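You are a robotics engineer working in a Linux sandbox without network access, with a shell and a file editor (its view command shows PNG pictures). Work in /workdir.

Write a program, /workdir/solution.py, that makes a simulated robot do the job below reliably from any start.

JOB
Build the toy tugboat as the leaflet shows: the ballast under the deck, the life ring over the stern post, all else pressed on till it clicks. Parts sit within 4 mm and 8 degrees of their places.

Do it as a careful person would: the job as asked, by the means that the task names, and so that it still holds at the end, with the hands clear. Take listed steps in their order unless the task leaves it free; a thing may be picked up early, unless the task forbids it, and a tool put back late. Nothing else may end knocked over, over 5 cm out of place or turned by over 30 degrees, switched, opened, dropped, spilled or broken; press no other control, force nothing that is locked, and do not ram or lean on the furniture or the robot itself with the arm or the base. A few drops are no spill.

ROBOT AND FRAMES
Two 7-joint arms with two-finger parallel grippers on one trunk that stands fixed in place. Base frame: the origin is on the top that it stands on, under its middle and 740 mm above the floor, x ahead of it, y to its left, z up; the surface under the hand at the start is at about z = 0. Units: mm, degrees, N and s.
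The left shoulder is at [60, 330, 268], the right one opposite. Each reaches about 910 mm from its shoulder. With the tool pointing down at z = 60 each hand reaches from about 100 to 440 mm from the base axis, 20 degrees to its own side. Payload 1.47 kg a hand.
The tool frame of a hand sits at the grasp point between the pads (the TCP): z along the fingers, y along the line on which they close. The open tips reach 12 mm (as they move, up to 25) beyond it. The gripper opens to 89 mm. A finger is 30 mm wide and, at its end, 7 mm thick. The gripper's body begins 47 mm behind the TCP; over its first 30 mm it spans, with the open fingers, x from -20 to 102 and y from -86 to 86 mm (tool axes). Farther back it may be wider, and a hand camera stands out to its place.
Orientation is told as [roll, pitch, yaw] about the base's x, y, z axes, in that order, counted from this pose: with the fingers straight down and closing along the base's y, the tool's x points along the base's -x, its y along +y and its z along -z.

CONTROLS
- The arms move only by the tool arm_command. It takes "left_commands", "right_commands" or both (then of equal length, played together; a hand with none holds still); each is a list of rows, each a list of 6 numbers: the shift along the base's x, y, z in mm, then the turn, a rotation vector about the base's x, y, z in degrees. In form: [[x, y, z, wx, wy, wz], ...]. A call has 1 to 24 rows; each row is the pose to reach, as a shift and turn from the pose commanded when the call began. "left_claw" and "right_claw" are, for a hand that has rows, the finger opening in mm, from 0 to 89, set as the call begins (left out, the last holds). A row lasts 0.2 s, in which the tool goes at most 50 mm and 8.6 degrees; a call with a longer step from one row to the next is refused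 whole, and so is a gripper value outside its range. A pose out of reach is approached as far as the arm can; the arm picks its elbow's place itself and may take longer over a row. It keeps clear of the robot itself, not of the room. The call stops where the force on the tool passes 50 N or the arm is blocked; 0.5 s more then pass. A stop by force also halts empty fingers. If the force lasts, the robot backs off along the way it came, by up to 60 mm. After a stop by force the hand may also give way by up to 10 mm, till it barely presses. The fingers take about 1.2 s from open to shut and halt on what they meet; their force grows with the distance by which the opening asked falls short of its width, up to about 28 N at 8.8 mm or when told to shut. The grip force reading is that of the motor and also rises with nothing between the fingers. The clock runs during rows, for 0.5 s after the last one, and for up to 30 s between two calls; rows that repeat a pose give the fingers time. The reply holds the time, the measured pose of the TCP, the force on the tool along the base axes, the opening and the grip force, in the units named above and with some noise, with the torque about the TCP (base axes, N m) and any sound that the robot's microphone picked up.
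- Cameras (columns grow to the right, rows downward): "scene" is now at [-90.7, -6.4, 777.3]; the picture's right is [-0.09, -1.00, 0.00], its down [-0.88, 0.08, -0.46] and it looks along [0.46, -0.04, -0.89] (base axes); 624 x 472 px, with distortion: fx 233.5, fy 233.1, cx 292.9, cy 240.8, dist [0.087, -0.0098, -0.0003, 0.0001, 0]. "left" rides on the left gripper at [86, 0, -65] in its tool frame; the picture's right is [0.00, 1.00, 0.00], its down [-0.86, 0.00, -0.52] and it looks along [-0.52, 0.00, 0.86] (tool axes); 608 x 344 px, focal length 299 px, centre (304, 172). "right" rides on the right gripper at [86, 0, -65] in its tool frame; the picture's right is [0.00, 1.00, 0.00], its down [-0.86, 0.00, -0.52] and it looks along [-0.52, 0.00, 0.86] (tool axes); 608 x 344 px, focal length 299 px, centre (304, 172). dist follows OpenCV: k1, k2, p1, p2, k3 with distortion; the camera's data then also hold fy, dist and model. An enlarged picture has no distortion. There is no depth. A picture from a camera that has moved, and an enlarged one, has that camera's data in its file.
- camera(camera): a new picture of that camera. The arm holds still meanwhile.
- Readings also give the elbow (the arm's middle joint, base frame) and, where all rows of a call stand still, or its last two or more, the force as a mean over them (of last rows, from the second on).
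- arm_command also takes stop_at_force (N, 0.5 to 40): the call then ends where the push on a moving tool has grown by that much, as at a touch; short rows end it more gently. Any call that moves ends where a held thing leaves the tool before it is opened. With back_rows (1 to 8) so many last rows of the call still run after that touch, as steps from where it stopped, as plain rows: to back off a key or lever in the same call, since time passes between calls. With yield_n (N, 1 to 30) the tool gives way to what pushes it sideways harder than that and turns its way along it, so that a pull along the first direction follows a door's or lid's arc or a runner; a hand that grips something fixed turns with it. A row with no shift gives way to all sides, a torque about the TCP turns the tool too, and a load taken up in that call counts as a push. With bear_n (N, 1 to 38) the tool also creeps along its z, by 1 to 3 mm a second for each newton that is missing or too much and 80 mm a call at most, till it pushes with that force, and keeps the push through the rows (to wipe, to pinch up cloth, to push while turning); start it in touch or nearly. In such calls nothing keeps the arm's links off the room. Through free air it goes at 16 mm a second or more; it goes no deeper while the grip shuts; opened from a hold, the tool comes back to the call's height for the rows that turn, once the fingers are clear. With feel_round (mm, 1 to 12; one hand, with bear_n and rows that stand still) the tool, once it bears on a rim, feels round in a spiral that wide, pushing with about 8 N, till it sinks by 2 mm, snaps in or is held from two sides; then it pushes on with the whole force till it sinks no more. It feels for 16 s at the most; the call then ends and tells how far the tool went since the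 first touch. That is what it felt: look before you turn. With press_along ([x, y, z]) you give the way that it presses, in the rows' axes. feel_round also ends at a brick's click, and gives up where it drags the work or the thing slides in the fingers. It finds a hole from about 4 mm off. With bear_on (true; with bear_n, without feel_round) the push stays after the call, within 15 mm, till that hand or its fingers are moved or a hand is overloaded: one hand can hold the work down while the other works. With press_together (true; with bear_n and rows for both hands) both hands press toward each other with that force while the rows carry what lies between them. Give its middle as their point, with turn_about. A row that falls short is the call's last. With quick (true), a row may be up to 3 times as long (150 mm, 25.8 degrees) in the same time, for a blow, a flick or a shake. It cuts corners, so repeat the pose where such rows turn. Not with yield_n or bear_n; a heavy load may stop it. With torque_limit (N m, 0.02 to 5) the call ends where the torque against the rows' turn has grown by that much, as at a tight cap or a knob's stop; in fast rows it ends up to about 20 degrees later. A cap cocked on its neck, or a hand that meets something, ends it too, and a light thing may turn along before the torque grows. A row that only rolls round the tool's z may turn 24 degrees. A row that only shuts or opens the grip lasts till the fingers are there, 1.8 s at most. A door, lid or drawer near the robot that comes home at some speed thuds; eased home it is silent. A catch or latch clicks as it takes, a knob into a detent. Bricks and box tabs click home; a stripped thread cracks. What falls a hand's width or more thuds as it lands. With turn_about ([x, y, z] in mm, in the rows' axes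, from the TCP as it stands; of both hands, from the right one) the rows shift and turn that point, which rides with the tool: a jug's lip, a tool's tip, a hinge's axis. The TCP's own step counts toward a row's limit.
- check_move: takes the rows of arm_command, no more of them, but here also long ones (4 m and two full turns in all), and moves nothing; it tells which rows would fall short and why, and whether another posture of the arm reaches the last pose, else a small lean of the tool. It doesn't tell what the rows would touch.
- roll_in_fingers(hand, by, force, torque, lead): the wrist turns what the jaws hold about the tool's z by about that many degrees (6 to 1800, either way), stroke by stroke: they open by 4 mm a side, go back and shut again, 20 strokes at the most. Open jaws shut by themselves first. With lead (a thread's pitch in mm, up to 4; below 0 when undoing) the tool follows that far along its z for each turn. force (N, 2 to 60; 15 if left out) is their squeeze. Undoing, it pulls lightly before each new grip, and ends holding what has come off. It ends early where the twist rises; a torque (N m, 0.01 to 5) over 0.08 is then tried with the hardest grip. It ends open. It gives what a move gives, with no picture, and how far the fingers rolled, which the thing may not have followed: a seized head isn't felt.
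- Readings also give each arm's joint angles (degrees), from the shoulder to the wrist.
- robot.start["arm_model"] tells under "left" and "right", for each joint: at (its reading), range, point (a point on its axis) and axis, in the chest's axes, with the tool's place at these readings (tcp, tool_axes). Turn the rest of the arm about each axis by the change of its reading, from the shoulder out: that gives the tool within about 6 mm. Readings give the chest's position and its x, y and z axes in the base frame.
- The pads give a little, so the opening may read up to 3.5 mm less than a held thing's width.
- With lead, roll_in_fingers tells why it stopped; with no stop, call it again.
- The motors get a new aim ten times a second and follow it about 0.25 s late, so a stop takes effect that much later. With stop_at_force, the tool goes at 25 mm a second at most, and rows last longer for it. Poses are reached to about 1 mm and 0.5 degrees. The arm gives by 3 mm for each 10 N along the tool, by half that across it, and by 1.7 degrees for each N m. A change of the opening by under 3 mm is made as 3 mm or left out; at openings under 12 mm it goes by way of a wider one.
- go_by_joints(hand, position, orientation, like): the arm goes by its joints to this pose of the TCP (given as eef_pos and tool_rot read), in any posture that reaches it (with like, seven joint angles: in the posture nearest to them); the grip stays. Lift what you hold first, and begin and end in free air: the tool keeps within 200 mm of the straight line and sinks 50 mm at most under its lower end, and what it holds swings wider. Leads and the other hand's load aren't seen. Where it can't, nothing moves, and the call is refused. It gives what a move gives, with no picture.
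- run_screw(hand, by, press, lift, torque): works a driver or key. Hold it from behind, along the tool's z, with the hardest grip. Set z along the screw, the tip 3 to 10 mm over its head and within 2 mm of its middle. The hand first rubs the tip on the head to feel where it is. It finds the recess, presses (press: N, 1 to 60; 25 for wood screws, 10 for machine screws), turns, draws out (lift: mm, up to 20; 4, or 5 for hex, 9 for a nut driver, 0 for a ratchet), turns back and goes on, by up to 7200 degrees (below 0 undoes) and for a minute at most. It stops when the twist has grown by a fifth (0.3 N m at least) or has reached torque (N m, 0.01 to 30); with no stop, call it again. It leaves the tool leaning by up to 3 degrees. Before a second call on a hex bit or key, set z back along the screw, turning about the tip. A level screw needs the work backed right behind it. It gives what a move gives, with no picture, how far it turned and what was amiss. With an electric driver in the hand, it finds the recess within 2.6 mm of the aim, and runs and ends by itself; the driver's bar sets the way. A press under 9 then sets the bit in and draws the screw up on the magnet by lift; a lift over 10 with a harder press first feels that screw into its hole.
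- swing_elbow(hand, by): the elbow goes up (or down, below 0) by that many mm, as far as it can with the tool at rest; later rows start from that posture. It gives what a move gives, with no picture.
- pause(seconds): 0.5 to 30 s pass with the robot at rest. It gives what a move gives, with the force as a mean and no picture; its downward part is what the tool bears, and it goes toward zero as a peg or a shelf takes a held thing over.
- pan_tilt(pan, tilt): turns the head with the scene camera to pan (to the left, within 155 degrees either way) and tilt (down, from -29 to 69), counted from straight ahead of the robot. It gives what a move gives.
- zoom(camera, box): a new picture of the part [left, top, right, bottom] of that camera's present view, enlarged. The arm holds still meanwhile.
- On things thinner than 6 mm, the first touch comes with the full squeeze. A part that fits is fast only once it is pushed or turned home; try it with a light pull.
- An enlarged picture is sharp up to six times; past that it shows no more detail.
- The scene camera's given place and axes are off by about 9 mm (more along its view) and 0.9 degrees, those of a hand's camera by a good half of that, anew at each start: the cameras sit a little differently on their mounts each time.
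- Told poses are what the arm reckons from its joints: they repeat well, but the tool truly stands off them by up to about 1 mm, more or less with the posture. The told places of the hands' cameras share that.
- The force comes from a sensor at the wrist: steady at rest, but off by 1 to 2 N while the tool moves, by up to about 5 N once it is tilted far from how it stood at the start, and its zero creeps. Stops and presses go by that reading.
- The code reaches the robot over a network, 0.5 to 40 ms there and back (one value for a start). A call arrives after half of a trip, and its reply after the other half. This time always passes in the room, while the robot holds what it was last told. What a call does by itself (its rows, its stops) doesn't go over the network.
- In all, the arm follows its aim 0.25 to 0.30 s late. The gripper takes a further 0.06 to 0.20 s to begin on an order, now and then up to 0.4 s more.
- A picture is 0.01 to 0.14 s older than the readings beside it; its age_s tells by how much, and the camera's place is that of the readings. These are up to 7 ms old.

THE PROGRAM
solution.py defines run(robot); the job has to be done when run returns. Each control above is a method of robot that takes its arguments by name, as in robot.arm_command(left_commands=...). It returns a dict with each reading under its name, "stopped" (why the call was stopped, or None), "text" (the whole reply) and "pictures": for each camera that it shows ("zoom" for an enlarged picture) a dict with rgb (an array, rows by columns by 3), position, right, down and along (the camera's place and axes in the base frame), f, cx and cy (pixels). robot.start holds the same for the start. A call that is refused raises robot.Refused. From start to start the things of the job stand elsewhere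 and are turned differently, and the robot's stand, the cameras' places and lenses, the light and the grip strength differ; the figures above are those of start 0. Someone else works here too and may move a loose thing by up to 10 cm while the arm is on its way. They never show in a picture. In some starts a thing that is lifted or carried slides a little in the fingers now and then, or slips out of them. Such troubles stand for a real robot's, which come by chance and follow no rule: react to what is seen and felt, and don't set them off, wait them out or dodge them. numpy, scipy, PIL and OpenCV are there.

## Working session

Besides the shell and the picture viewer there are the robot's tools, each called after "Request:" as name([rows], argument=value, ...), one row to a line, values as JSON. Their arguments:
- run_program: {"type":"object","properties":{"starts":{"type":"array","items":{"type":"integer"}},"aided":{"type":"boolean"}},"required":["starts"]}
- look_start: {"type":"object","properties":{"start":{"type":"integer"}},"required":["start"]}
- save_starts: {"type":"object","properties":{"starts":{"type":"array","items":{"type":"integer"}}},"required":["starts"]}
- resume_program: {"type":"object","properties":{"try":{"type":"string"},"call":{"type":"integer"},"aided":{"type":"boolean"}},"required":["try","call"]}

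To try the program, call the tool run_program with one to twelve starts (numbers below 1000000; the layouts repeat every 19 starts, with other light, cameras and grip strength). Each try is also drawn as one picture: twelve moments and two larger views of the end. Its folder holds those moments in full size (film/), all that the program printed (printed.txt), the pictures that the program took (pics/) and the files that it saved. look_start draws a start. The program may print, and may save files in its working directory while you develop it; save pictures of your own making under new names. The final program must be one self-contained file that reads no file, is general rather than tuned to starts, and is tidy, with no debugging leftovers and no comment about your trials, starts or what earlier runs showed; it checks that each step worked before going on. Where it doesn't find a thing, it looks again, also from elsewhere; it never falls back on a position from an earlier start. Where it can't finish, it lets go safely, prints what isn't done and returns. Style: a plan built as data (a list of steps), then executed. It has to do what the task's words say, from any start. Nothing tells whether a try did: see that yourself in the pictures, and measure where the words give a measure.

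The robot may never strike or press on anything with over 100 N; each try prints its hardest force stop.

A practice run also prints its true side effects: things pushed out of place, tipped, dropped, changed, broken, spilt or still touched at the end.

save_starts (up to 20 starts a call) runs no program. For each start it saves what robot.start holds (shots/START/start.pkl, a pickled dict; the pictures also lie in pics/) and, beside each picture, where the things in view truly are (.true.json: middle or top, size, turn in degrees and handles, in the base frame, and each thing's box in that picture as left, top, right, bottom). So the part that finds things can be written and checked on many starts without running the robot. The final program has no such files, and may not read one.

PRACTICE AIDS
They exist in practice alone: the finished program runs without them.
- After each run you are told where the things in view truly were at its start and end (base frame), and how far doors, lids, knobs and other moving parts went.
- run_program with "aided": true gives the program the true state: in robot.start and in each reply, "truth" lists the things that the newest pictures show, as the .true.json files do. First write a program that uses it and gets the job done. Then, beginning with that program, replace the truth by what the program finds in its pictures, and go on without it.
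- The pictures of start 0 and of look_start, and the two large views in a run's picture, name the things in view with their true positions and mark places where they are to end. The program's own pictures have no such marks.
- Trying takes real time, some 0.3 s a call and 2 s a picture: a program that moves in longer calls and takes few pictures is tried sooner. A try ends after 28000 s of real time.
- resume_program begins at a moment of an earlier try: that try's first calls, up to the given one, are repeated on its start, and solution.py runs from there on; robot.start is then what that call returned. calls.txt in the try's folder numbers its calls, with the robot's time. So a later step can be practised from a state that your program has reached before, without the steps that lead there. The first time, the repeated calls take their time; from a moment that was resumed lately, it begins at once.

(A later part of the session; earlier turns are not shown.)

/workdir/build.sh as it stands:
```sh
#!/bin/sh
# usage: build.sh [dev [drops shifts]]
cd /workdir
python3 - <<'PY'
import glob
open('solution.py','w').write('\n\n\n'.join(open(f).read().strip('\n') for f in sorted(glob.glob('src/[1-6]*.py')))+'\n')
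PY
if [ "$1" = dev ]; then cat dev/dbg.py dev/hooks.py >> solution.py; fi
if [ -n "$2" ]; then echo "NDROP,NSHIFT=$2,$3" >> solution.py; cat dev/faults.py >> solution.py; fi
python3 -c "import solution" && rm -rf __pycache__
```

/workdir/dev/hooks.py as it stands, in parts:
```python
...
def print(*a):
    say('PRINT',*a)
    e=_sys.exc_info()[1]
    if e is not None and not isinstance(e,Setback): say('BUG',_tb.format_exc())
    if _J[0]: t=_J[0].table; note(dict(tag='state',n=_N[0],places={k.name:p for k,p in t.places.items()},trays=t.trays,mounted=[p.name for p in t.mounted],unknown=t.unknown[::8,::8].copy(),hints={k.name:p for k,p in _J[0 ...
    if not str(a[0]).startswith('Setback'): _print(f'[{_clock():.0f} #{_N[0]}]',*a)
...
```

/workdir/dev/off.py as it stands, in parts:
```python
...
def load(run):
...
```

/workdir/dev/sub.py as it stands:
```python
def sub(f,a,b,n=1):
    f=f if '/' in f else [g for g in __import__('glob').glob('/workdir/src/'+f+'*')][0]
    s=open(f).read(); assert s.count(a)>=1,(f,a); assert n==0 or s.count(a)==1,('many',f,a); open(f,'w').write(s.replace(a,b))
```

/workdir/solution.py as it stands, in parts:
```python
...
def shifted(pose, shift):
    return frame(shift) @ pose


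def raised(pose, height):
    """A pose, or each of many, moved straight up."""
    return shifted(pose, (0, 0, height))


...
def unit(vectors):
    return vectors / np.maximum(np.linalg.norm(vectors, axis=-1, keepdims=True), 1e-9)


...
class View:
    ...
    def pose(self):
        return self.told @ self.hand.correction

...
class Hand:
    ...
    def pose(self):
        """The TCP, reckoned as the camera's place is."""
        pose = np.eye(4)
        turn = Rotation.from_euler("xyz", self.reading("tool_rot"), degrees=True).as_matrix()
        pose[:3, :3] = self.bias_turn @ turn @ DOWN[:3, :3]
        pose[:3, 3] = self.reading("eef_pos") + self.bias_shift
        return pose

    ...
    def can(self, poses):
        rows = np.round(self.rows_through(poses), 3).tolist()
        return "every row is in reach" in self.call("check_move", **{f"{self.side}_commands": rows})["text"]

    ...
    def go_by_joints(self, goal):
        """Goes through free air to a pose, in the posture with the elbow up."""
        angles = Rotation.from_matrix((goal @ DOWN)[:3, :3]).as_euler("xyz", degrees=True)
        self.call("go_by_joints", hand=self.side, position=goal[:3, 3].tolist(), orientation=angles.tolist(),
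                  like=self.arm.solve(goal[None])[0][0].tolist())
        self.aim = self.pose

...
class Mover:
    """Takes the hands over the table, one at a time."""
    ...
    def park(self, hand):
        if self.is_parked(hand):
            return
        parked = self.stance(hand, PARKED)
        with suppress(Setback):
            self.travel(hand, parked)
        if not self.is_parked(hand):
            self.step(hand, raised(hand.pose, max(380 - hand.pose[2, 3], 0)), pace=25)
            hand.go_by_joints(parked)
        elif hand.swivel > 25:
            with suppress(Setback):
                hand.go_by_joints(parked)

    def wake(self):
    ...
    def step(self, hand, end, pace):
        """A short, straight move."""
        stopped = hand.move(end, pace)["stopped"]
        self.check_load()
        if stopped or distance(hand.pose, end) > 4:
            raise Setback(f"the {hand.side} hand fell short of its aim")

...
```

```bash
cd /workdir; tail -75 runs/041_start1917/trace.txt | cut -c1-330; grep -c "leant" runs/041_*/trace.txt
```

```text
[ 745.6 #570]     cannot right 10 right hand would fall short: row 4, 5, 6, 7, 8, 9, 10 (row 4: the arm would meet the other arm; short by 5.0 mm and 2.0 degrees; another posture of the arm reaches the la
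[ 745.6 #571]     cannot right 10 right hand would fall short: row 2, 5, 6, 7, 8, 9, 10 (row 2: the arm would meet the other arm; short by 5.0 mm and 1.0 degrees; another posture of the arm reaches the la
[ 745.6 #572]     cannot right 10 right hand would fall short: row 8, 9, 10 (row 8: the arm would meet the other arm; short by 12.0 mm and 1.0 degrees; another posture of the arm reaches the last pose)
[ 745.6 #573]     cannot right 10 right hand would fall short: row 5, 6, 7, 8, 9, 10 (row 5: joint 6, 7 at its end (1 is at the shoulder); short by 5.0 mm and 3.0 degrees; another posture of the arm reach
[ 745.6 #574]     cannot right 10 right hand would fall short: row 6, 7, 8, 9, 10 (row 6: joint 6, 7 at its end (1 is at the shoulder); short by 5.0 mm and 6.0 degrees; another posture of the arm reaches 
[ 745.6 #575]     cannot right 10 right hand would fall short: row 8, 9, 10 (row 8: joint 6, 7 at its end (1 is at the shoulder); short by 9.0 mm and 1.0 degrees; another posture of the arm reaches the la
[ 745.6 #576]     cannot right 10 right hand would fall short: row 4, 5, 6, 7, 8, 9, 10 (row 4: joint 6 at its end (1 is at the shoulder); short by 9.0 mm and 6.0 degrees; another posture of the arm reach
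[ 745.6 #577]     cannot right 10 right hand would fall short: row 4, 5, 6, 7, 8, 9, 10 (row 4: joint 6 at its end (1 is at the shoulder); short by 6.0 mm and 7.0 degrees; another posture of the arm reach
[ 745.6 #578]     cannot right 10 right hand would fall short: row 8, 9, 10 (row 8: joint 6, 7 at its end (1 is at the shoulder); short by 45.0 mm and 5.0 degrees; another posture of the arm reaches the l
[ 745.6 #579]     cannot right 10 right hand would fall short: row 3, 4, 5, 6, 7, 8, 9, 10 (row 3: the arm would meet the other arm; short by 4.0 mm and 2.0 degrees; another posture of the arm reaches the
[ 745.6 #580]     cannot right 10 right hand would fall short: row 4, 5, 6, 7, 8, 9, 10 (row 4: the arm would meet the other arm; short by 6.0 mm and 7.0 degrees; another posture of the arm reaches the la
[ 745.6 #581]     cannot right 10 right hand would fall short: row 8, 9, 10 (row 8: joint 6, 7 at its end (1 is at the shoulder); short by 41.0 mm and 4.0 degrees; another posture of the arm reaches the l
[ 745.6 #582]     cannot right 10 right hand would fall short: row 5, 6, 7, 8, 9, 10 (row 5: joint 6, 7 at its end (1 is at the shoulder); short by 4.0 mm and 4.0 degrees; another posture of the arm reach
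[ 745.6 #583]     cannot right 10 right hand would fall short: row 5, 6, 7, 8, 9, 10 (row 5: joint 6, 7 at its end (1 is at the shoulder); short by 3.0 mm and 4.0 degrees; another posture of the arm reach
[ 745.6 #584]     cannot right 10 right hand would fall short: row 8, 9, 10 (row 8: joint 6, 7 at its end (1 is at the shoulder); short by 23.0 mm and 4.0 degrees; another posture of the arm reaches the l
[ 745.6 #585]     cannot right 10 right hand would fall short: row 4, 5, 6, 7, 8, 9, 10 (row 4: joint 6, 7 at its end (1 is at the shoulder); short by 6.0 mm and 5.0 degrees; another posture of the arm re
[ 745.6 #586]     cannot right 10 right hand would fall short: row 4, 5, 6, 7, 8, 9, 10 (row 4: joint 6, 7 at its end (1 is at the shoulder); short by 4.0 mm and 5.0 degrees; another posture of the arm re
[ 745.6 #587]     cannot right 10 right hand would fall short: row 8, 9, 10 (row 8: joint 6, 7 at its end (1 is at the shoulder); short by 52.0 mm and 7.0 degrees; another posture of the arm reaches the l
[ 745.6 #588]     cannot right 10 right hand would fall short: row 3, 4, 5, 6, 7, 8, 9, 10 (row 3: the arm would meet the other arm; short by 8.0 mm and 3.0 degrees; no clear posture reaches the last pose
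[ 745.6 #589]     cannot right 10 right hand would fall short: row 2, 3, 4, 5, 6, 7, 8, 9, 10 (row 2: the arm would meet the other arm; short by 8.0 mm and 2.0 degrees; no clear posture reaches the last p
[ 745.6 #590]     cannot right 10 right hand would fall short: row 8, 9, 10 (row 8: the arm would meet the other arm; short by 66.0 mm and 4.0 degrees; no clear posture reaches the last pose from here; it
[ 745.6 #591]     cannot right 10 right hand would fall short: row 5, 6, 7, 8, 9, 10 (row 5: joint 6, 7 at its end (1 is at the shoulder); short by 4.0 mm and 5.0 degrees; another posture of the arm reach
[ 745.6 #592]     cannot right 10 right hand would fall short: row 5, 6, 7, 8, 9, 10 (row 5: joint 6, 7 at its end (1 is at the shoulder); short by 4.0 mm and 6.0 degrees; another posture of the arm reach
[ 745.6 #593]     cannot right 10 right hand would fall short: row 8, 9, 10 (row 8: joint 6, 7 at its end (1 is at the shoulder); short by 41.0 mm and 8.0 degrees; another posture of the arm reaches the l
[ 745.6 #594]     cannot right 10 right hand would fall short: row 2, 3, 4, 5, 6, 7, 8, 9, 10 (row 2: the arm would meet the other arm; short by 4.0 mm and 1.0 degrees; no clear posture reaches the last p
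[ 745.6 #595]     cannot right 10 right hand would fall short: row 2, 3, 4, 5, 6, 7, 8, 9, 10 (row 2: the arm would meet the other arm; short by 10.0 mm and 1.0 degrees; no clear posture reaches the last 
[ 745.6 #596]     cannot right 10 right hand would fall short: row 8, 9, 10 (row 8: the arm would meet the other arm; short by 36.0 mm and 1.0 degrees; no clear posture reaches the last pose from here; it
[ 749.7 #598]   hull [ 203.89  157.81 -150.65] [0.96] ([201.0, 156.0, 33.0], -151.0, 0)
[ 749.7 #598] inspect [('deck', 0.98, 0.2), ('funnel', 0.97, 0.1), ('cabin', 0.95, 0.1), ('sailor', 0.88, 0.1), ('life ring', 0.91, 0.2), ('funnel top', 0.98, 0.1), ('roof', 0.91, 0.2), ('lamp', 0.96, 0.3)]
[ 749.7 #599]     cannot right 10 right hand would fall short: row 6, 7, 8, 9, 10 (row 6: the arm would meet the robot's body; short by 72.0 mm and 40.0 degrees; another posture of the arm reaches the las
[ 749.7 #600]     cannot right 10 right hand would fall short: row 9, 10 (row 9: joint 1 at its end (1 is at the shoulder); short by 78.0 mm and 12.0 degrees; another posture of the arm reaches the last p
[ 749.7 #601]     cannot right 10 right hand would fall short: row 9, 10 (row 9: joint 1 at its end (1 is at the shoulder); short by 128.0 mm and 21.0 degrees; another posture of the arm reaches the last 
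[ 751.5 #602] PRINT Setback: the right hand fell short of its aim.
[ 751.5 #603]     cannot right 10 right hand would fall short: row 5, 6, 7, 8, 9, 10 (row 5: the arm would meet the robot's body; short by 34.0 mm and 9.0 degrees; another posture of the arm reaches the l
[ 751.5 #604]     cannot right 10 right hand would fall short: row 9, 10 (row 9: joint 1 at its end (1 is at the shoulder); short by 78.0 mm and 13.0 degrees; another posture of the arm reaches the last p
[ 751.5 #605]     cannot right 10 right hand would fall short: row 9, 10 (row 9: joint 1 at its end (1 is at the shoulder); short by 128.0 mm and 21.0 degrees; another posture of the arm reaches the last 
[ 752.5 #606] PRINT Setback: the right hand fell short of its aim.
[ 752.5 #607]     cannot right 10 right hand would fall short: row 5, 6, 7, 8, 9, 10 (row 5: the arm would meet the robot's body; short by 34.0 mm and 9.0 degrees; another posture of the arm reaches the l
[ 752.5 #608]     cannot right 10 right hand would fall short: row 9, 10 (row 9: joint 1 at its end (1 is at the shoulder); short by 78.0 mm and 13.0 degrees; another posture of the arm reaches the last p
[ 752.5 #609]     cannot right 10 right hand would fall short: row 9, 10 (row 9: joint 1 at its end (1 is at the shoulder); short by 127.0 mm and 21.0 degrees; another posture of the arm reaches the last 
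[ 753.5 #610] PRINT Setback: the right hand fell short of its aim.
[ 753.5 #611]     cannot right 10 right hand would fall short: row 5, 6, 7, 8, 9, 10 (row 5: the arm would meet the robot's body; short by 34.0 mm and 9.0 degrees; another posture of the arm reaches the l
[ 753.5 #612]     cannot right 10 right hand would fall short: row 9, 10 (row 9: joint 1 at its end (1 is at the shoulder); short by 78.0 mm and 13.0 degrees; another posture of the arm reaches the last p
[ 753.5 #613]     cannot right 10 right hand would fall short: row 9, 10 (row 9: joint 1 at its end (1 is at the shoulder); short by 127.0 mm and 21.0 degrees; another posture of the arm reaches the last 
[ 754.5 #614] PRINT Setback: the right hand fell short of its aim.
[ 754.5 #615]     cannot right 10 right hand would fall short: row 5, 6, 7, 8, 9, 10 (row 5: the arm would meet the robot's body; short by 34.0 mm and 9.0 degrees; another posture of the arm reaches the l
[ 754.5 #616]     cannot right 10 right hand would fall short: row 9, 10 (row 9: joint 1 at its end (1 is at the shoulder); short by 78.0 mm and 13.0 degrees; another posture of the arm reaches the last p
[ 754.5 #617]     cannot right 10 right hand would fall short: row 9, 10 (row 9: joint 1 at its end (1 is at the shoulder); short by 127.0 mm and 21.0 degrees; another posture of the arm reaches the last 
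[ 755.5 #618] PRINT Setback: the right hand fell short of its aim.
[ 755.5 #619]     cannot right 10 right hand would fall short: row 5, 6, 7, 8, 9, 10 (row 5: the arm would meet the robot's body; short by 34.0 mm and 9.0 degrees; another posture of the arm reaches the l
[ 755.5 #620]     cannot right 10 right hand would fall short: row 9, 10 (row 9: joint 1 at its end (1 is at the shoulder); short by 78.0 mm and 13.0 degrees; another posture of the arm reaches the last p
[ 755.5 #621]     cannot right 10 right hand would fall short: row 9, 10 (row 9: joint 1 at its end (1 is at the shoulder); short by 127.0 mm and 21.0 degrees; another posture of the arm reaches the last 
[ 756.6 #622] PRINT Setback: the right hand fell short of its aim.
[ 756.6 #623]     cannot right 10 right hand would fall short: row 5, 6, 7, 8, 9, 10 (row 5: the arm would meet the robot's body; short by 34.0 mm and 9.0 degrees; another posture of the arm reaches the l
[ 756.6 #624]     cannot right 10 right hand would fall short: row 9, 10 (row 9: joint 1 at its end (1 is at the shoulder); short by 78.0 mm and 13.0 degrees; another posture of the arm reaches the last p
[ 756.6 #625]     cannot right 10 right hand would fall short: row 9, 10 (row 9: joint 1 at its end (1 is at the shoulder); short by 127.0 mm and 21.0 degrees; another posture of the arm reaches the last 
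[ 757.5 #626] PRINT Setback: the right hand fell short of its aim.
[ 757.5 #627]     cannot right 10 right hand would fall short: row 5, 6, 7, 8, 9, 10 (row 5: the arm would meet the robot's body; short by 34.0 mm and 9.0 degrees; another posture of the arm reaches the l
[ 757.5 #628]     cannot right 10 right hand would fall short: row 9, 10 (row 9: joint 1 at its end (1 is at the shoulder); short by 78.0 mm and 13.0 degrees; another posture of the arm reaches the last p
[ 757.5 #629]     cannot right 10 right hand would fall short: row 9, 10 (row 9: joint 1 at its end (1 is at the shoulder); short by 127.0 mm and 21.0 degrees; another posture of the arm reaches the last 
[ 758.5 #630] PRINT Setback: the right hand fell short of its aim.
[ 758.5 #631]     cannot right 10 right hand would fall short: row 5, 6, 7, 8, 9, 10 (row 5: the arm would meet the robot's body; short by 34.0 mm and 9.0 degrees; another posture of the arm reaches the l
[ 758.5 #632]     cannot right 10 right hand would fall short: row 9, 10 (row 9: joint 1 at its end (1 is at the shoulder); short by 78.0 mm and 13.0 degrees; another posture of the arm reaches the last p
[ 758.5 #633]     cannot right 10 right hand would fall short: row 9, 10 (row 9: joint 1 at its end (1 is at the shoulder); short by 127.0 mm and 21.0 degrees; another posture of the arm reaches the last 
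[ 759.5 #634] PRINT Setback: the right hand fell short of its aim.
[ 759.5 #635]     cannot right 10 right hand would fall short: row 5, 6, 7, 8, 9, 10 (row 5: the arm would meet the robot's body; short by 34.0 mm and 9.0 degrees; another posture of the arm reaches the l
[ 759.5 #636]     cannot right 10 right hand would fall short: row 9, 10 (row 9: joint 1 at its end (1 is at the shoulder); short by 78.0 mm and 13.0 degrees; another posture of the arm reaches the last p
[ 759.5 #637]     cannot right 10 right hand would fall short: row 9, 10 (row 9: joint 1 at its end (1 is at the shoulder); short by 127.0 mm and 21.0 degrees; another posture of the arm reaches the last 
[ 760.6 #638] PRINT Setback: the right hand fell short of its aim.
[ 760.6 #639]     cannot right 10 right hand would fall short: row 5, 6, 7, 8, 9, 10 (row 5: the arm would meet the robot's body; short by 34.0 mm and 9.0 degrees; another posture of the arm reaches the l
[ 760.6 #640]     cannot right 10 right hand would fall short: row 9, 10 (row 9: joint 1 at its end (1 is at the shoulder); short by 78.0 mm and 13.0 degrees; another posture of the arm reaches the last p
[ 760.6 #641]     cannot right 10 right hand would fall short: row 9, 10 (row 9: joint 1 at its end (1 is at the shoulder); short by 127.0 mm and 21.0 degrees; another posture of the arm reaches the last 
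[ 761.5 #642] PRINT Gave up at the step 'clear'. Not on the boat: nothing.
[ 761.5 #642] end, real 2028
[ 761.5 #642] peak MB 240
runs/041_start1917/trace.txt:0
runs/041_start1922/trace.txt:0
runs/041_start1926/trace.txt:0
runs/041_start1927/trace.txt:0
```

View /workdir/runs/041_start1917/film.png

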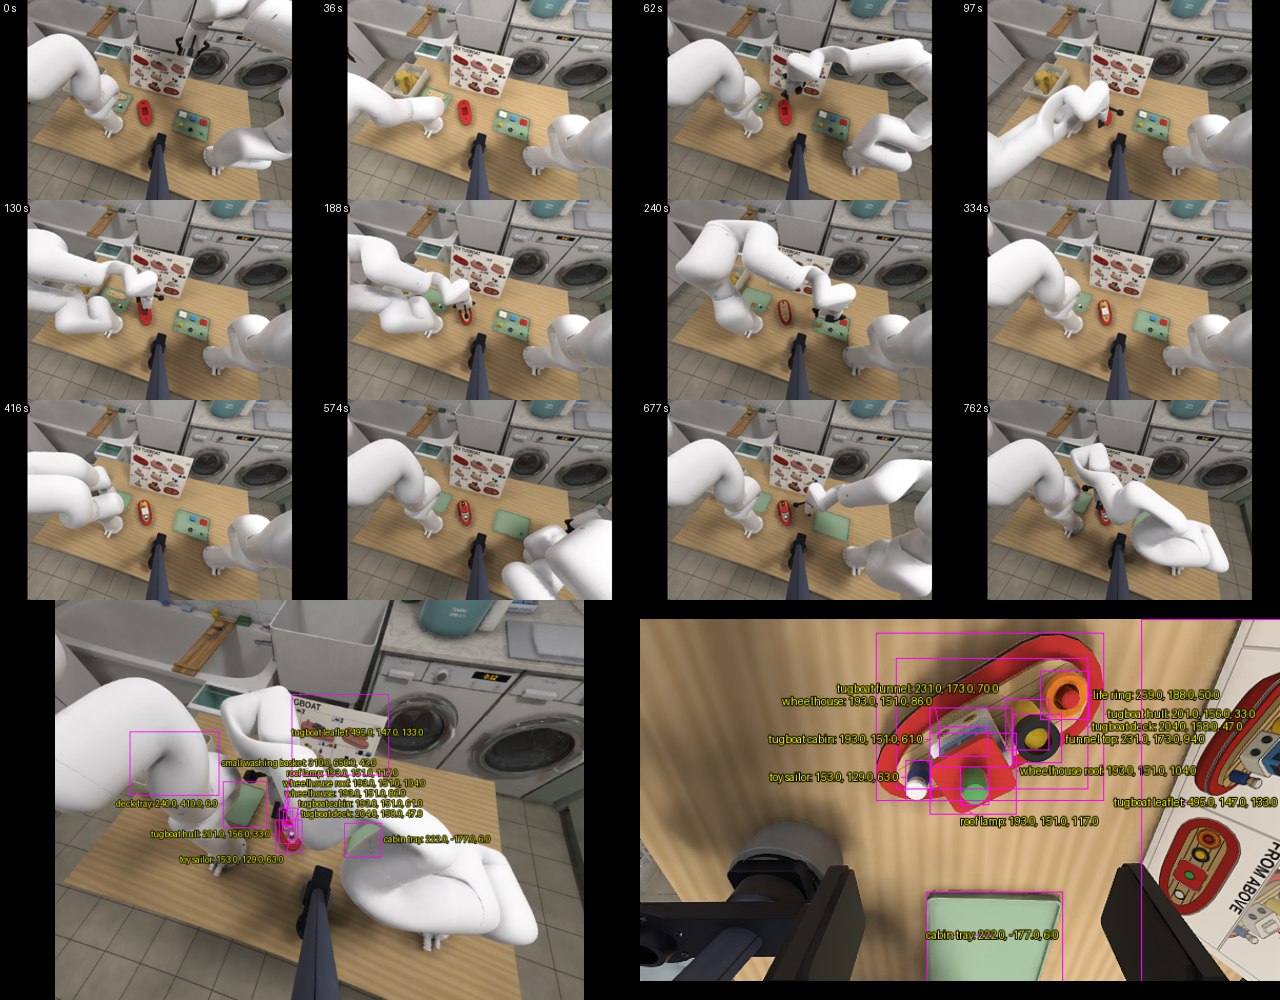

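```bash
cd /workdir; grep -v "cannot " runs/041_start1917/trace.txt | awk '/INJECT drop lamp/{f=1} f' | cut -c1-200 | head -70; grep -n -A12 "^602\|^ *602" runs/041_start1917/calls.txt | head -3; ls runs/041_start1917
```

```text
[ 590.9 #457] INJECT drop lamp [ 176. -237.  130.    3.    0.]
[ 592.0 #458]     right {}  [ 174.9 -237.6  162. ] F [ 0.  -0.4 -0.4] gap 27.9 ['heard: thud']
[ 597.0 #461] PRINT Setback: the lamp slipped out of the fingers.
[ 599.4 #463]       at right [146.  38. 261.  46. -15.  -0.] [ 24. -85.  -5. 163.   8.  94. -60.]
[ 605.0 #468]       at right [148.  38. 262.  91. -15.  -0.] [ 43. -73. -16. 158.  -1.  94. -91.]
[ 612.7 #473]   elbow right [ -1. -84.  32. 157.  23.  93.  44.] [  0. -83.  32. 157.  22.  92.  44.] 0.2 1.9
[ 615.6 #475]   elbow right [  4. -86.  29. 157.  17.  99.  64.] [ 44. -71.  11. 158.  -4.  95.  98.] 0.3 1.4
[ 615.6 #475]       at right [149.  40. 264. -91. -15.   0.] [ 44. -71.  11. 158.  -4.  95.  98.]
[ 615.6 #476]   notice lamp[  89.  -57.    8. -135.   90.]
[ 620.3 #479]       at right [267.  85. 136. -74.  -0.  -0.] [ 71. -36.  15. 164.  11.  52.  66.]
[ 625.0 #485]       at right [271.  86. 135.  -0.   0.  -0.] [ 88. -33.  -3. 163.  -2.  50.   2.]
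[ 632.3 #492]   elbow right [107. -46. -43. 166. -18.  52. -76.] [ 85. -38. -18. 166.   5.  50. -94.] 0.9 1.3
[ 632.3 #492]       at right [261.  80. 132.  81. -15.   0.] [ 85. -38. -18. 166.   5.  50. -94.]
[ 632.3 #494]   examine lamp lead [ 81. -64.   8.] -> [ 82.3 -65.5   8. ] [-140.9   90. ] 0.93 3 ([82.0, -66.0, 8.0], -39.0, 90)
[ 632.3 #496] == lamp right [ 265.   85.   32. -124.    0.   -0.] w 22.0 top 153.0
[ 647.5 #500]   elbow right [ 48. -54.  39. 165.  32.  65.  58.] [ 71. -45.  16. 166.  10.  58.  76.] 0.4 1.2
[ 650.2 #502]       at right [ 265.   85.   92. -123.    0.    0.] [ 62. -30.  27. 167.  21.  42. 108.]
[ 650.2 #504]   locate lamp [  89.06  -56.28    8.   -135.8    90.  ] 1.0 ([82.0, -66.0, 8.0], -39.0, 90)
[ 659.8 #510]   held lamp [  89.49  -56.62 -143.45] [1.0, 1.0] gap 21.8
[ 669.8 #514]       at right [386.  59. 163.  46.  -0.   0.] [ 72. -11. -13. 140.  -3.  51. -44.]
[ 669.8 #514]   put down [249.37  -2.85   8.    15.    90.  ]
[ 669.8 #515]   slip lamp [-0.07  0.    0.    0.    0.   -0.  ] 1.0
[ 676.7 #517]     right {'stop_at_force': 3} stop [260.   -1.   31.7] F [-0.1 -0.3  0.1] gap 21.8 []
[ 680.0 #521] == lamp right [393.  58.  29. -43.   8.  -0.] w 16 top 152.0
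[ 687.5 #524]       at right [393.  58.  89. -43.   8.   0.] [ 60.   3.  -4. 138.   8.  46.  34.]
[ 687.5 #526]   locate lamp [249.2   -2.69   8.    14.23  90.  ] 1.0 ([259.0, -1.0, 8.0], 105.0, 90)
[ 697.1 #532]   held lamp [249.86  -2.22  14.27] [1.0, 0.83] gap 16.0
[ 705.0 #536]       at right [478.  74. 156.  15. -82.   1.] [-108.  -40.  167.  151.  -29.  -95.    3.]
[ 705.0 #536]   insert lamp [478.  74. 126.  13. -82.   3.] [-108.  -40.  167.  151.  -29.  -95.    3.]
[ 706.5 #539]   slip lamp [-0.    0.   -0.08  0.   -0.   -0.  ] 0.83
[ 706.5 #540]   hull [ 203.12  156.24 -151.05] [0.88] ([200.0, 155.0, 33.0], -151.0, 0)
[ 710.4 #543]   slip lamp [-0.    0.   -0.08  0.   -0.   -0.  ] 0.81
[ 710.4 #543]   offset lamp [-0.   0.5 17.8]
[ 714.9 #545]     right {'stop_at_force': 3} stop [192.7 129.9 133.3] F [-1.6 -0.1  0.4] gap 15.6 []
[ 714.9 #546]   slip lamp [-0.    0.   -0.02  0.   -0.   -0.  ] 0.95
[ 714.9 #546]   offset lamp [0.  0.2 7.1]
[ 721.2 #547]     right {'stop_at_force': 10}  [192.5 129.4 131. ] F [-1.6  0.6  0.1] gap 15.6 []
[ 723.4 #548]     right {'stop_at_force': 3} stop [192.7 129.9 128.6] F [-1.4  0.   1. ] gap 15.6 []
[ 723.4 #549]   slip lamp [-0.   -0.    0.02  0.   -0.   -0.  ] 0.97
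[ 723.4 #549]   offset lamp [0.  0.2 2.3]
[ 724.5 #550]     right {'bear_n': 18}  [192.7 130.  128.3] F [-1.7 -0.7  4.9] gap 15.6 []
[ 725.2 #551]     right {'bear_n': 24}  [192.9 130.3 128.2] F [-3.  -2.4  7.8] gap 16.0 []
[ 726.0 #552]     right {'bear_n': 29}  [193.  130.7 128.1] F [-3.2 -3.2 10.4] gap 16.0 []
[ 727.4 #553]     right {'bear_n': 2}  [194.2 131.5 128.7] F [-2.   0.   0.6] gap 15.6 []
[ 730.2 #556]   hull [ 204.59  158.28 -151.27] [0.97] ([201.0, 156.0, 33.0], -151.0, 0)
[ 730.2 #556]   seat lamp [  -0.38    0.13    1.5    -0.      0.   -120.  ] 0.96 ([193.0, 152.0, 118.0], 100.0, 0)
[ 730.2 #556]   top press lamp
[ 735.7 #559]       at right [501.  75. 195.  15.  -0.  -0.] [ -81.  -46.  131.   69. -146.  -78.  144.]
[ 735.7 #560]   hull [ 203.9   157.91 -150.67] [0.94] ([201.0, 156.0, 33.0], -151.0, 0)
[ 735.7 #560]   seat lamp [  -0.32   -0.16    1.5     0.      0.   -120.  ] 0.96 ([193.0, 152.0, 118.0], 100.0, 0)
[ 741.8 #562]     right {'stop_at_force': 3} stop [193.3 153.  153.2] F [-0.3 -0.7  0.9] gap 0.0 []
[ 743.1 #563]     right {'bear_n': 20}  [192.8 151.9 151.6] F [-1.2  1.4 18.1] gap 0.0 ['heard: snap']
[ 744.5 #564]     right {'bear_n': 2}  [192.9 152.8 151.8] F [-0.2 -0.8  2.5] gap 0.0 []
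[ 745.6 #566]   hull [ 204.34  157.76 -150.7 ] [0.96] ([201.0, 156.0, 33.0], -151.0, 0)
[ 745.6 #566]   seat lamp [  -0.07   -0.7     1.5     0.      0.   -120.  ] 0.93 ([193.0, 151.0, 117.0], 100.0, 0)
[ 745.6 #566] MOUNTED lamp
[ 749.7 #598]   hull [ 203.89  157.81 -150.65] [0.96] ([201.0, 156.0, 33.0], -151.0, 0)
[ 749.7 #598] inspect [('deck', 0.98, 0.2), ('funnel', 0.97, 0.1), ('cabin', 0.95, 0.1), ('sailor', 0.88, 0.1), ('life ring', 0.91, 0.2), ('funnel top', 0.98, 0.1), ('roof', 0.91, 0.2), ('lamp', 0.96,
[ 751.5 #602] PRINT Setback: the right hand fell short of its aim.
[ 752.5 #606] PRINT Setback: the right hand fell short of its aim.
[ 753.5 #610] PRINT Setback: the right hand fell short of its aim.
[ 754.5 #614] PRINT Setback: the right hand fell short of its aim.
[ 755.5 #618] PRINT Setback: the right hand fell short of its aim.
[ 756.6 #622] PRINT Setback: the right hand fell short of its aim.
[ 757.5 #626] PRINT Setback: the right hand fell short of its aim.
[ 758.5 #630] PRINT Setback: the right hand fell short of its aim.
[ 759.5 #634] PRINT Setback: the right hand fell short of its aim.
[ 760.6 #638] PRINT Setback: the right hand fell short of its aim.
[ 761.5 #642] PRINT Gave up at the step 'clear'. Not on the boat: nothing.
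[ 761.5 #642] end, real 2028
602:602 751.5 s arm_command
603-603 751.8 s check_move
604-604 751.8 s check_move
084_locate_ballast.jpg
090_held_ballast.jpg
094_slip_ballast.jpg
095_hull.jpg
098_hull.jpg
098_slip_ballast.jpg
102_hull.jpg
102_slip_ballast.jpg
105_hull.jpg
105_seat_ballast.jpg
112_locate_deck.jpg
118_held_deck.jpg
124_slip_deck.jpg
125_hull.jpg
128_slip_deck.jpg
132_slip_deck.jpg
143_locate_funnel.jpg
149_held_funnel.jpg
172_exam0_funnel.jpg
172_exam1_funnel.jpg
172_exam2_funnel.jpg
186_locate_funnel.jpg
192_held_funnel.jpg
196_slip_funnel.jpg
197_hull.jpg
200_hull.jpg
200_slip_funnel.jpg
203_hull.jpg
203_slip_funnel.jpg
214_locate_cabin.jpg
220_held_cabin.jpg
224_slip_cabin.jpg
225_hull.jpg
228_hull.jpg
228_slip_cabin.jpg
231_hull.jpg
231_slip_cabin.jpg
249_locate_sailor.jpg
250_gaze.jpg
257_locate_sailor.jpg
258_gaze.jpg
271_held_sailor.jpg
271_locate_sailor.jpg
281_locate_sailor.jpg
287_held_sailor.jpg
291_slip_sailor.jpg
292_hull.jpg
295_hull.jpg
295_slip_sailor.jpg
298_hull.jpg
298_slip_sailor.jpg
311_locate_life_ring.jpg
317_held_life_ring.jpg
322_slip_life_ring.jpg
323_hull.jpg
326_hull.jpg
326_slip_life_ring.jpg
330_hull.jpg
330_slip_life_ring.jpg
333_hull.jpg
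333_seat_life_ring.jpg
341_locate_funnel_top.jpg
347_held_funnel_top.jpg
351_slip_funnel_top.jpg
352_hull.jpg
355_hull.jpg
355_slip_funnel_top.jpg
358_hull.jpg
358_slip_funnel_top.jpg
375_locate_wheelhouse.jpg
381_held_wheelhouse.jpg
386_slip_wheelhouse.jpg
387_hull.jpg
390_hull.jpg
390_slip_wheelhouse.jpg
393_hull.jpg
393_slip_wheelhouse.jpg
406_locate_roof.jpg
412_held_roof.jpg
417_slip_roof.jpg
418_hull.jpg
421_hull.jpg
421_slip_roof.jpg
424_hull.jpg
424_slip_roof.jpg
445_locate_lamp.jpg
451_held_lamp.jpg
494_exam0_lamp.jpg
494_exam1_lamp.jpg
494_exam2_lamp.jpg
504_locate_lamp.jpg
510_held_lamp.jpg
515_slip_lamp.jpg
526_locate_lamp.jpg
532_held_lamp.jpg
539_slip_lamp.jpg
540_hull.jpg
543_slip_lamp.jpg
546_slip_lamp.jpg
549_slip_lamp.jpg
556_hull.jpg
556_seat_lamp.jpg
560_hull.jpg
560_seat_lamp.jpg
566_hull.jpg
566_seat_lamp.jpg
598_hull.jpg
calls.txt
film
film.png
log.pkl
pics
printed.txt
solution.py
trace.txt
```

```bash
cd /workdir; python3 - <<'E'
import pickle
L=pickle.load(open('runs/041_start1917/log.pkl','rb'))
print(type(L),len(L))
e=L[-1]; print(e.keys() if hasattr(e,'keys') else e)
E
ls runs/041_start1917/pics | tail -4; cat runs/041_start1917/pics/$(ls runs/041_start1917/pics | grep json | tail -1); python3 -c "
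import pickle;s=pickle.load(open('shots/0/start.pkl','rb'));print(s['arm_model']['right']['range'])"; grep -h "unwound" runs/03[3-9]*/trace.txt | wc -l; grep -h "      at " runs/03[3-5]*/trace.txt | python3 -c "
import sys,re,numpy as np
J=np.array([[float(x) for x in re.findall(r'\[([^\]]*)\]',l)[-1].split()] for l in sys.stdin])
print(len(J),[(np.abs(J[:,2])>a).sum() for a in (45,60,75,85,120)],(J[:,5]<0).sum())"
```

```text
<class 'dict'> 9
616_zoom.json
616_zoom.png
648_zoom.json
648_zoom.png
{"position": [192.6, 239.1, 265.5], "right": [1.0, -0.002, 0.0049], "down": [-0.0042, -0.8585, 0.5129], "along": [0.0032, -0.5129, -0.8585], "f": 498.6, "cx": 252.2, "cy": 283.7, "age_s": 0.127}[[-175.0, 175.0], [-116.0, 118.0], [-175.0, 175.0], [-3.0, 181.0], [-175.0, 175.0], [-95.0, 178.0], [-175.0, 175.0]]
238
808 [np.int64(135), np.int64(31), np.int64(5), np.int64(5), np.int64(2)] 0Traceback (most recent call last):
  File "<stdin>", line 4, in <module>
KeyError: -1
```

```bash
cd /workdir; for f in runs/03[3-5]*/trace.txt; do grep -H -B3 -A4 "      at " $f | python3 -c "
import sys,re
L=sys.stdin.read().splitlines()
for k,l in enumerate(L):
    if '      at ' in l:
        j=[float(x) for x in re.findall(r'\[([^\]]*)\]',l)[-1].split()]
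        if abs(j[2])>75: print('\n'.join(x[5:200] for x in L[max(k-2,0):k+3])); print()
"; done
```

```text
034_start228/trace.txt-[ 228.2 #162]   locate funnel [ 197.98 -294.67    4.2    -0.      0.  ] 0.99 ([199.0, -295.0, 29.0], -92.0, 0)
034_start228/trace.txt-[ 238.8 #168]   held funnel [ 197.94 -294.73   -0.  ] [1.0, 0.96] gap 24.0
034_start228/trace.txt:[ 242.1 #171]       at right [347.  65. 134.  -0.  21.   0.] [-30. -17.  91. 130.  15.  72. -14.]
034_start228/trace.txt-[ 242.1 #171]   insert funnel [347.  65.  95.  -0.  21.  -0.] [-30. -17.  91. 130.  15.  72. -14.]
034_start228/trace.txt-[ 242.1 #172]   slip funnel [-0.   -0.   -0.13  0.    0.   -0.  ] 0.95

034_start252/trace.txt:[  74.5 #52]       at right [525.  64. 169. 104.  -0.  -0.] [  4.  32.  70. 108. -33.  64. -81.]
034_start252/trace.txt-[  74.5 #53] calibrate right [305.41 138.68  -0.   116.12   0.  ] 0.95 [ -2.46   5.5  -11.21   0.22  -0.29  -0.66] ([305.0, 139.0, 33.0], 116.0, 0)
034_start252/trace.txt:[  84.2 #56]       at right [379. -80. 350.   0.   0.   0.] [-156.   68.  130.  110.  -52.  115.   50.]
034_start252/trace.txt-[  87.7 #57]   unwound right [-156.   68.  130.  110.  -52.  115.   50.] [-78. -19.  -2. 116.  -1.  83.   1.]
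034_start252/trace.txt:[  95.0 #60]       at left [ 309.  -39.  169. -103.   -0.   -0.] [  13.  -31.   25.  153.   15.   57. -116.]

034_start255/trace.txt-[ 350.2 #246]   locate sailor [265.54 148.28   4.2  -87.23   0.  ] 0.93 ([265.0, 148.0, 22.0], -87.0, 0)
034_start255/trace.txt-[ 360.2 #252]   held sailor [265.4  148.41 -87.23] [0.9, 0.88] gap 17.6
034_start255/trace.txt:[ 365.2 #255]       at left [510. -60. 141.  60.   0.  -0.] [-54. -39. 104. 113.  43.  64.  31.]
034_start255/trace.txt-[ 365.2 #255]   insert sailor [511. -60.  74.  60.  -0.  -0.] [-54. -39. 104. 113.  43.  64.  31.]
034_start255/trace.txt-[ 365.2 #256]   slip sailor [ 0.   -0.   -0.46 -0.    0.    0.  ] 0.91

035_start1919/trace.txt-[ 201.0 #134]   locate funnel [ 199.67 -295.07    4.2    -0.      0.  ] 0.99 ([199.0, -295.0, 29.0], -92.0, 0)
035_start1919/trace.txt-[ 211.6 #140]   held funnel [ 199.06 -294.07   -0.  ] [1.0, 0.96] gap 23.9
035_start1919/trace.txt:[ 215.7 #143]       at right [346.  64. 135.   0.  21.   0.] [-29. -16.  91. 130.  15.  72. -14.]
035_start1919/trace.txt-[ 215.7 #143]   insert funnel [346.  64.  95.   0.  21.   0.] [-29. -16.  91. 130.  15.  72. -14.]
035_start1919/trace.txt-[ 215.7 #144]   slip funnel [-0.   -0.   -0.22  0.    0.   -0.  ] 0.95

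035_start233/trace.txt:[  74.7 #50]       at right [524.  65. 169. 104.  -0.  -0.] [  7.  29.  67. 109. -30.  62. -83.]
035_start233/trace.txt-[  74.7 #51] calibrate right [306.48 137.87   0.   116.22   0.  ] 0.87 [10.38 -1.79 -3.73  0.14  0.8   0.01] ([305.0, 139.0, 33.0], 116.0, 0)
035_start233/trace.txt:[  87.2 #54]       at right [380. -80. 350.   0.   0.   0.] [-156.   69.  130.  110.  -52.  116.   50.]
035_start233/trace.txt-[  91.0 #55]   unwound right [-156.   69.  130.  110.  -52.  116.   50.] [-78. -19.  -2. 116.  -1.  83.   1.]
035_start233/trace.txt:[  98.4 #58]       at left [ 310.  -40.  169. -103.    0.    0.] [  13.  -30.   25.  153.   15.   56. -116.]
```

```bash
cd /workdir; ./build.sh; cat >> solution.py <<'E'


def run(robot):
    m = Mover.__new__(Mover)
    r = robot.pause(seconds=0.5)
    print({k: v for k, v in r.items() if k.startswith('right')})
    import pickle
    st = pickle.load(open('/workdir/shots/0/start.pkl', 'rb')) if False else None
    pos = np.array(r['right_eef_pos'])
    for dz in (40, 80, 120, 380 - pos[2]):
        print(dz, robot.check_move(right_commands=[[0, 0, dz, 0, 0, 0]])['text'][:300])
    dz = 380 - pos[2]
    for w in ([0,0,40],[0,0,-40],[25,0,0],[-25,0,0],[0,25,0],[0,-25,0]):
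        print(w, robot.check_move(right_commands=[[0, 0, dz, *w]])['text'][:300])
    for s in ([0,-80],[0,80],[80,0],[-80,0],[0,-160]):
        print(s, robot.check_move(right_commands=[[*s, dz, 0,0,0]])['text'][:300])
E
```

```text
(no output)
```

Request:
resume_program(try="041_start1917", call=598, aided=true)

```text
start 1917: the program ran to its end; ended at 751 s after 16 calls; force stops 0; side effects: none; picture: runs/042_start1917/film.png
truly, at the start (base frame, mm): tugboat hull middle [202.0, 153.0, 33.0], turned -152.0 degrees; ballast block middle [201.0, 477.0, 13.0], turned -93.0 degrees; life ring middle [198.0, 400.0, 9.0], turned -93.0 degrees; tugboat deck middle [278.0, 409.0, 15.0], turned -93.0 degrees; tugboat cabin middle [265.0, -107.0, 20.0], turned -93.0 degrees; wheelhouse middle [261.0, -181.0, 19.0], turned -93.0 degrees; wheelhouse roof middle [258.0, -253.0, 13.0], turned -93.0 degrees; roof lamp middle [176.0, -247.0, 15.0], turned -93.0 degrees; tugboat funnel middle [183.0, -103.0, 29.0], turned -93.0 degrees; funnel top middle [180.0, -175.0, 11.0], turned -93.0 degrees; toy sailor middle [195.0, 340.0, 22.0], turned -93.0 degrees; tugboat leaflet middle [495.0, 147.0, 133.0], turned -91.0 degrees; yellow t-shirt middle [309.0, 650.0, 42.0], its own corners (two of the hem, then the upper outer ends) [[308.0, 723.0, 5.0], [323.0, 650.0, 5.0], [215.0, 596.0, 5.0], [394.0, 699.0, 5.0]], the middle of its top edge [300.0, 570.0, 11.0], 19% lying open; small washing basket middle [310.0, 650.0, 43.0], turned -180.0 degrees; deck tray middle [240.0, 410.0, 6.0], turned -93.0 degrees
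truly, at the end (base frame, mm): tugboat hull middle [201.0, 156.0, 33.0], turned -151.0 degrees; ballast block middle [203.0, 157.0, 25.0], turned -151.0 degrees; life ring middle [259.0, 188.0, 50.0], turned -93.0 degrees; tugboat deck middle [204.0, 158.0, 47.0], turned -151.0 degrees; tugboat cabin middle [193.0, 151.0, 61.0], turned -150.0 degrees; wheelhouse middle [193.0, 151.0, 86.0], turned 30.0 degrees; wheelhouse roof middle [193.0, 151.0, 104.0], turned 30.0 degrees; roof lamp middle [193.0, 151.0, 117.0], turned 100.0 degrees; tugboat funnel middle [231.0, 173.0, 70.0], turned -84.0 degrees; funnel top middle [231.0, 173.0, 94.0], turned -63.0 degrees; toy sailor middle [153.0, 129.0, 63.0], turned -150.0 degrees; tugboat leaflet middle [495.0, 147.0, 133.0], turned -91.0 degrees; deck tray middle [240.0, 410.0, 6.0], turned -93.0 degrees; yellow t-shirt middle [309.0, 650.0, 42.0], its own corners (two of the hem, then the upper outer ends) [[308.0, 723.0, 5.0], [323.0, 650.0, 5.0], [215.0, 596.0, 5.0], [394.0, 699.0, 5.0]], the middle of its top edge [300.0, 570.0, 11.0], 19% lying open; small washing basket middle [310.0, 650.0, 43.0], turned -180.0 degrees; cabin tray middle [222.0, -177.0, 6.0], turned -93.0 degrees
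-0.01], 'right_finger_gap': 88.7, 'right_grasp_force': 0.1, 'right_joint angles': [-71.9, -59.1, 102.1, 71.7, -123.0, -89.1, 130.0], 'right_elbow': [29.1, -70.0, 408.9]}
40 right hand would fall short: row 1 (row 1: the arm would meet the other arm; short by 30.0 mm and 0.0 degrees; no clear posture reaches the last pose from here; it does with the tool turned by [0.0, 15.0, 0.0] degrees about the base axes)
80 right hand would fall short: row 1 (row 1: the arm would meet the other arm; short by 70.0 mm and 0.0 degrees; another posture of the arm reaches the last pose)
120 right hand would fall short: row 1 (row 1: the arm would meet the other arm; short by 110.0 mm and 0.0 degrees; another posture of the arm reaches the last pose)
179.2 right hand would fall short: row 1 (row 1: the arm would meet the other arm; short by 169.0 mm and 0.0 degrees; another posture of the arm reaches the last pose)
[0, 0, 40] right hand would fall short: row 1 (row 1: the arm would meet the other arm; short by 175.0 mm and 39.0 degrees; another posture of the arm reaches the last pose)
[0, 0, -40] right hand would fall short: row 1 (row 1: joint 6, 7 at its end (1 is at the shoulder); short by 80.0 mm and 18.0 degrees; another posture of the arm reaches the last pose)
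[25, 0, 0] every row is in reach
[-25, 0, 0] right hand would fall short: row 1 (row 1: the arm would meet the other arm; short by 172.0 mm and 24.0 degrees; another posture of the arm reaches the last pose)
[0, 25, 0] right hand would fall short: row 1 (row 1: joint 3, 6 at its end (1 is at the shoulder); short by 101.0 mm and 14.0 degrees; another posture of the arm reaches the last pose)
[0, -25, 0] right hand would fall short: row 1 (row 1: the arm would meet the other arm; short by 174.0 mm and 24.0 degrees; another posture of the arm reaches the last pose)
[0, -80] every row is in reach
[0, 80] right hand would fall short: row 1 (row 1: the arm would meet the other arm; short by 193.0 mm and 0.0 degrees; no clear posture reaches the last pose from here)
[80, 0] right hand would fall short: row 1 (row 1: joint 6 at its end (1 is at the shoulder); short by 106.0 mm and 0.0 degrees; another posture of the arm reaches the last pose)
[-80, 0] right hand would fall short: row 1 (row 1: the arm would meet the other arm; short by 192.0 mm and 0.0 degrees; no clear posture reaches the last pose from here; it does with the tool turned by [0.0, 15.0, 0.0] degrees about the base axes)
[0, -160] every row is in reach
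```

```bash
cd /workdir; python3 - <<'E'
exec(open('dev/sub.py').read())
sub('60','''            self.step(hand, raised(hand.pose, max(380 - hand.pose[2, 3], 0)), pace=25)
            hand.go_by_joints(parked)
        elif hand.swivel > 25:
            with suppress(Setback):
                hand.go_by_joints(parked)
''','''            self.rise(hand)
            hand.go_by_joints(parked)
        elif hand.swivel > 25:
            with suppress(Setback):
                hand.go_by_joints(parked)

    def rise(self, hand):
        """Lifts a hand high over the table: toward the arm's foot, if it can't go straight up."""
        high, inward = raised(hand.pose, max(380 - hand.pose[2, 3], 0)), unit(hand.arm.foot - hand.pose[:3, 3])
        poses = [shifted(high, length * inward * [1, 1, 0]) for length in (0, 90, 180)]
        self.step(hand, next((pose for pose in poses if hand.can([pose])), high), pace=25)
''')
E
./build.sh; python3 dev/lint.py; cp solution.py old/solution_v13.py; cp -r src old/src_v13; awk 'length>120' solution.py | wc -l; wc solution.py
```

```text
unused def run
undefined set()
0
  2073  11969 102616 solution.py
```

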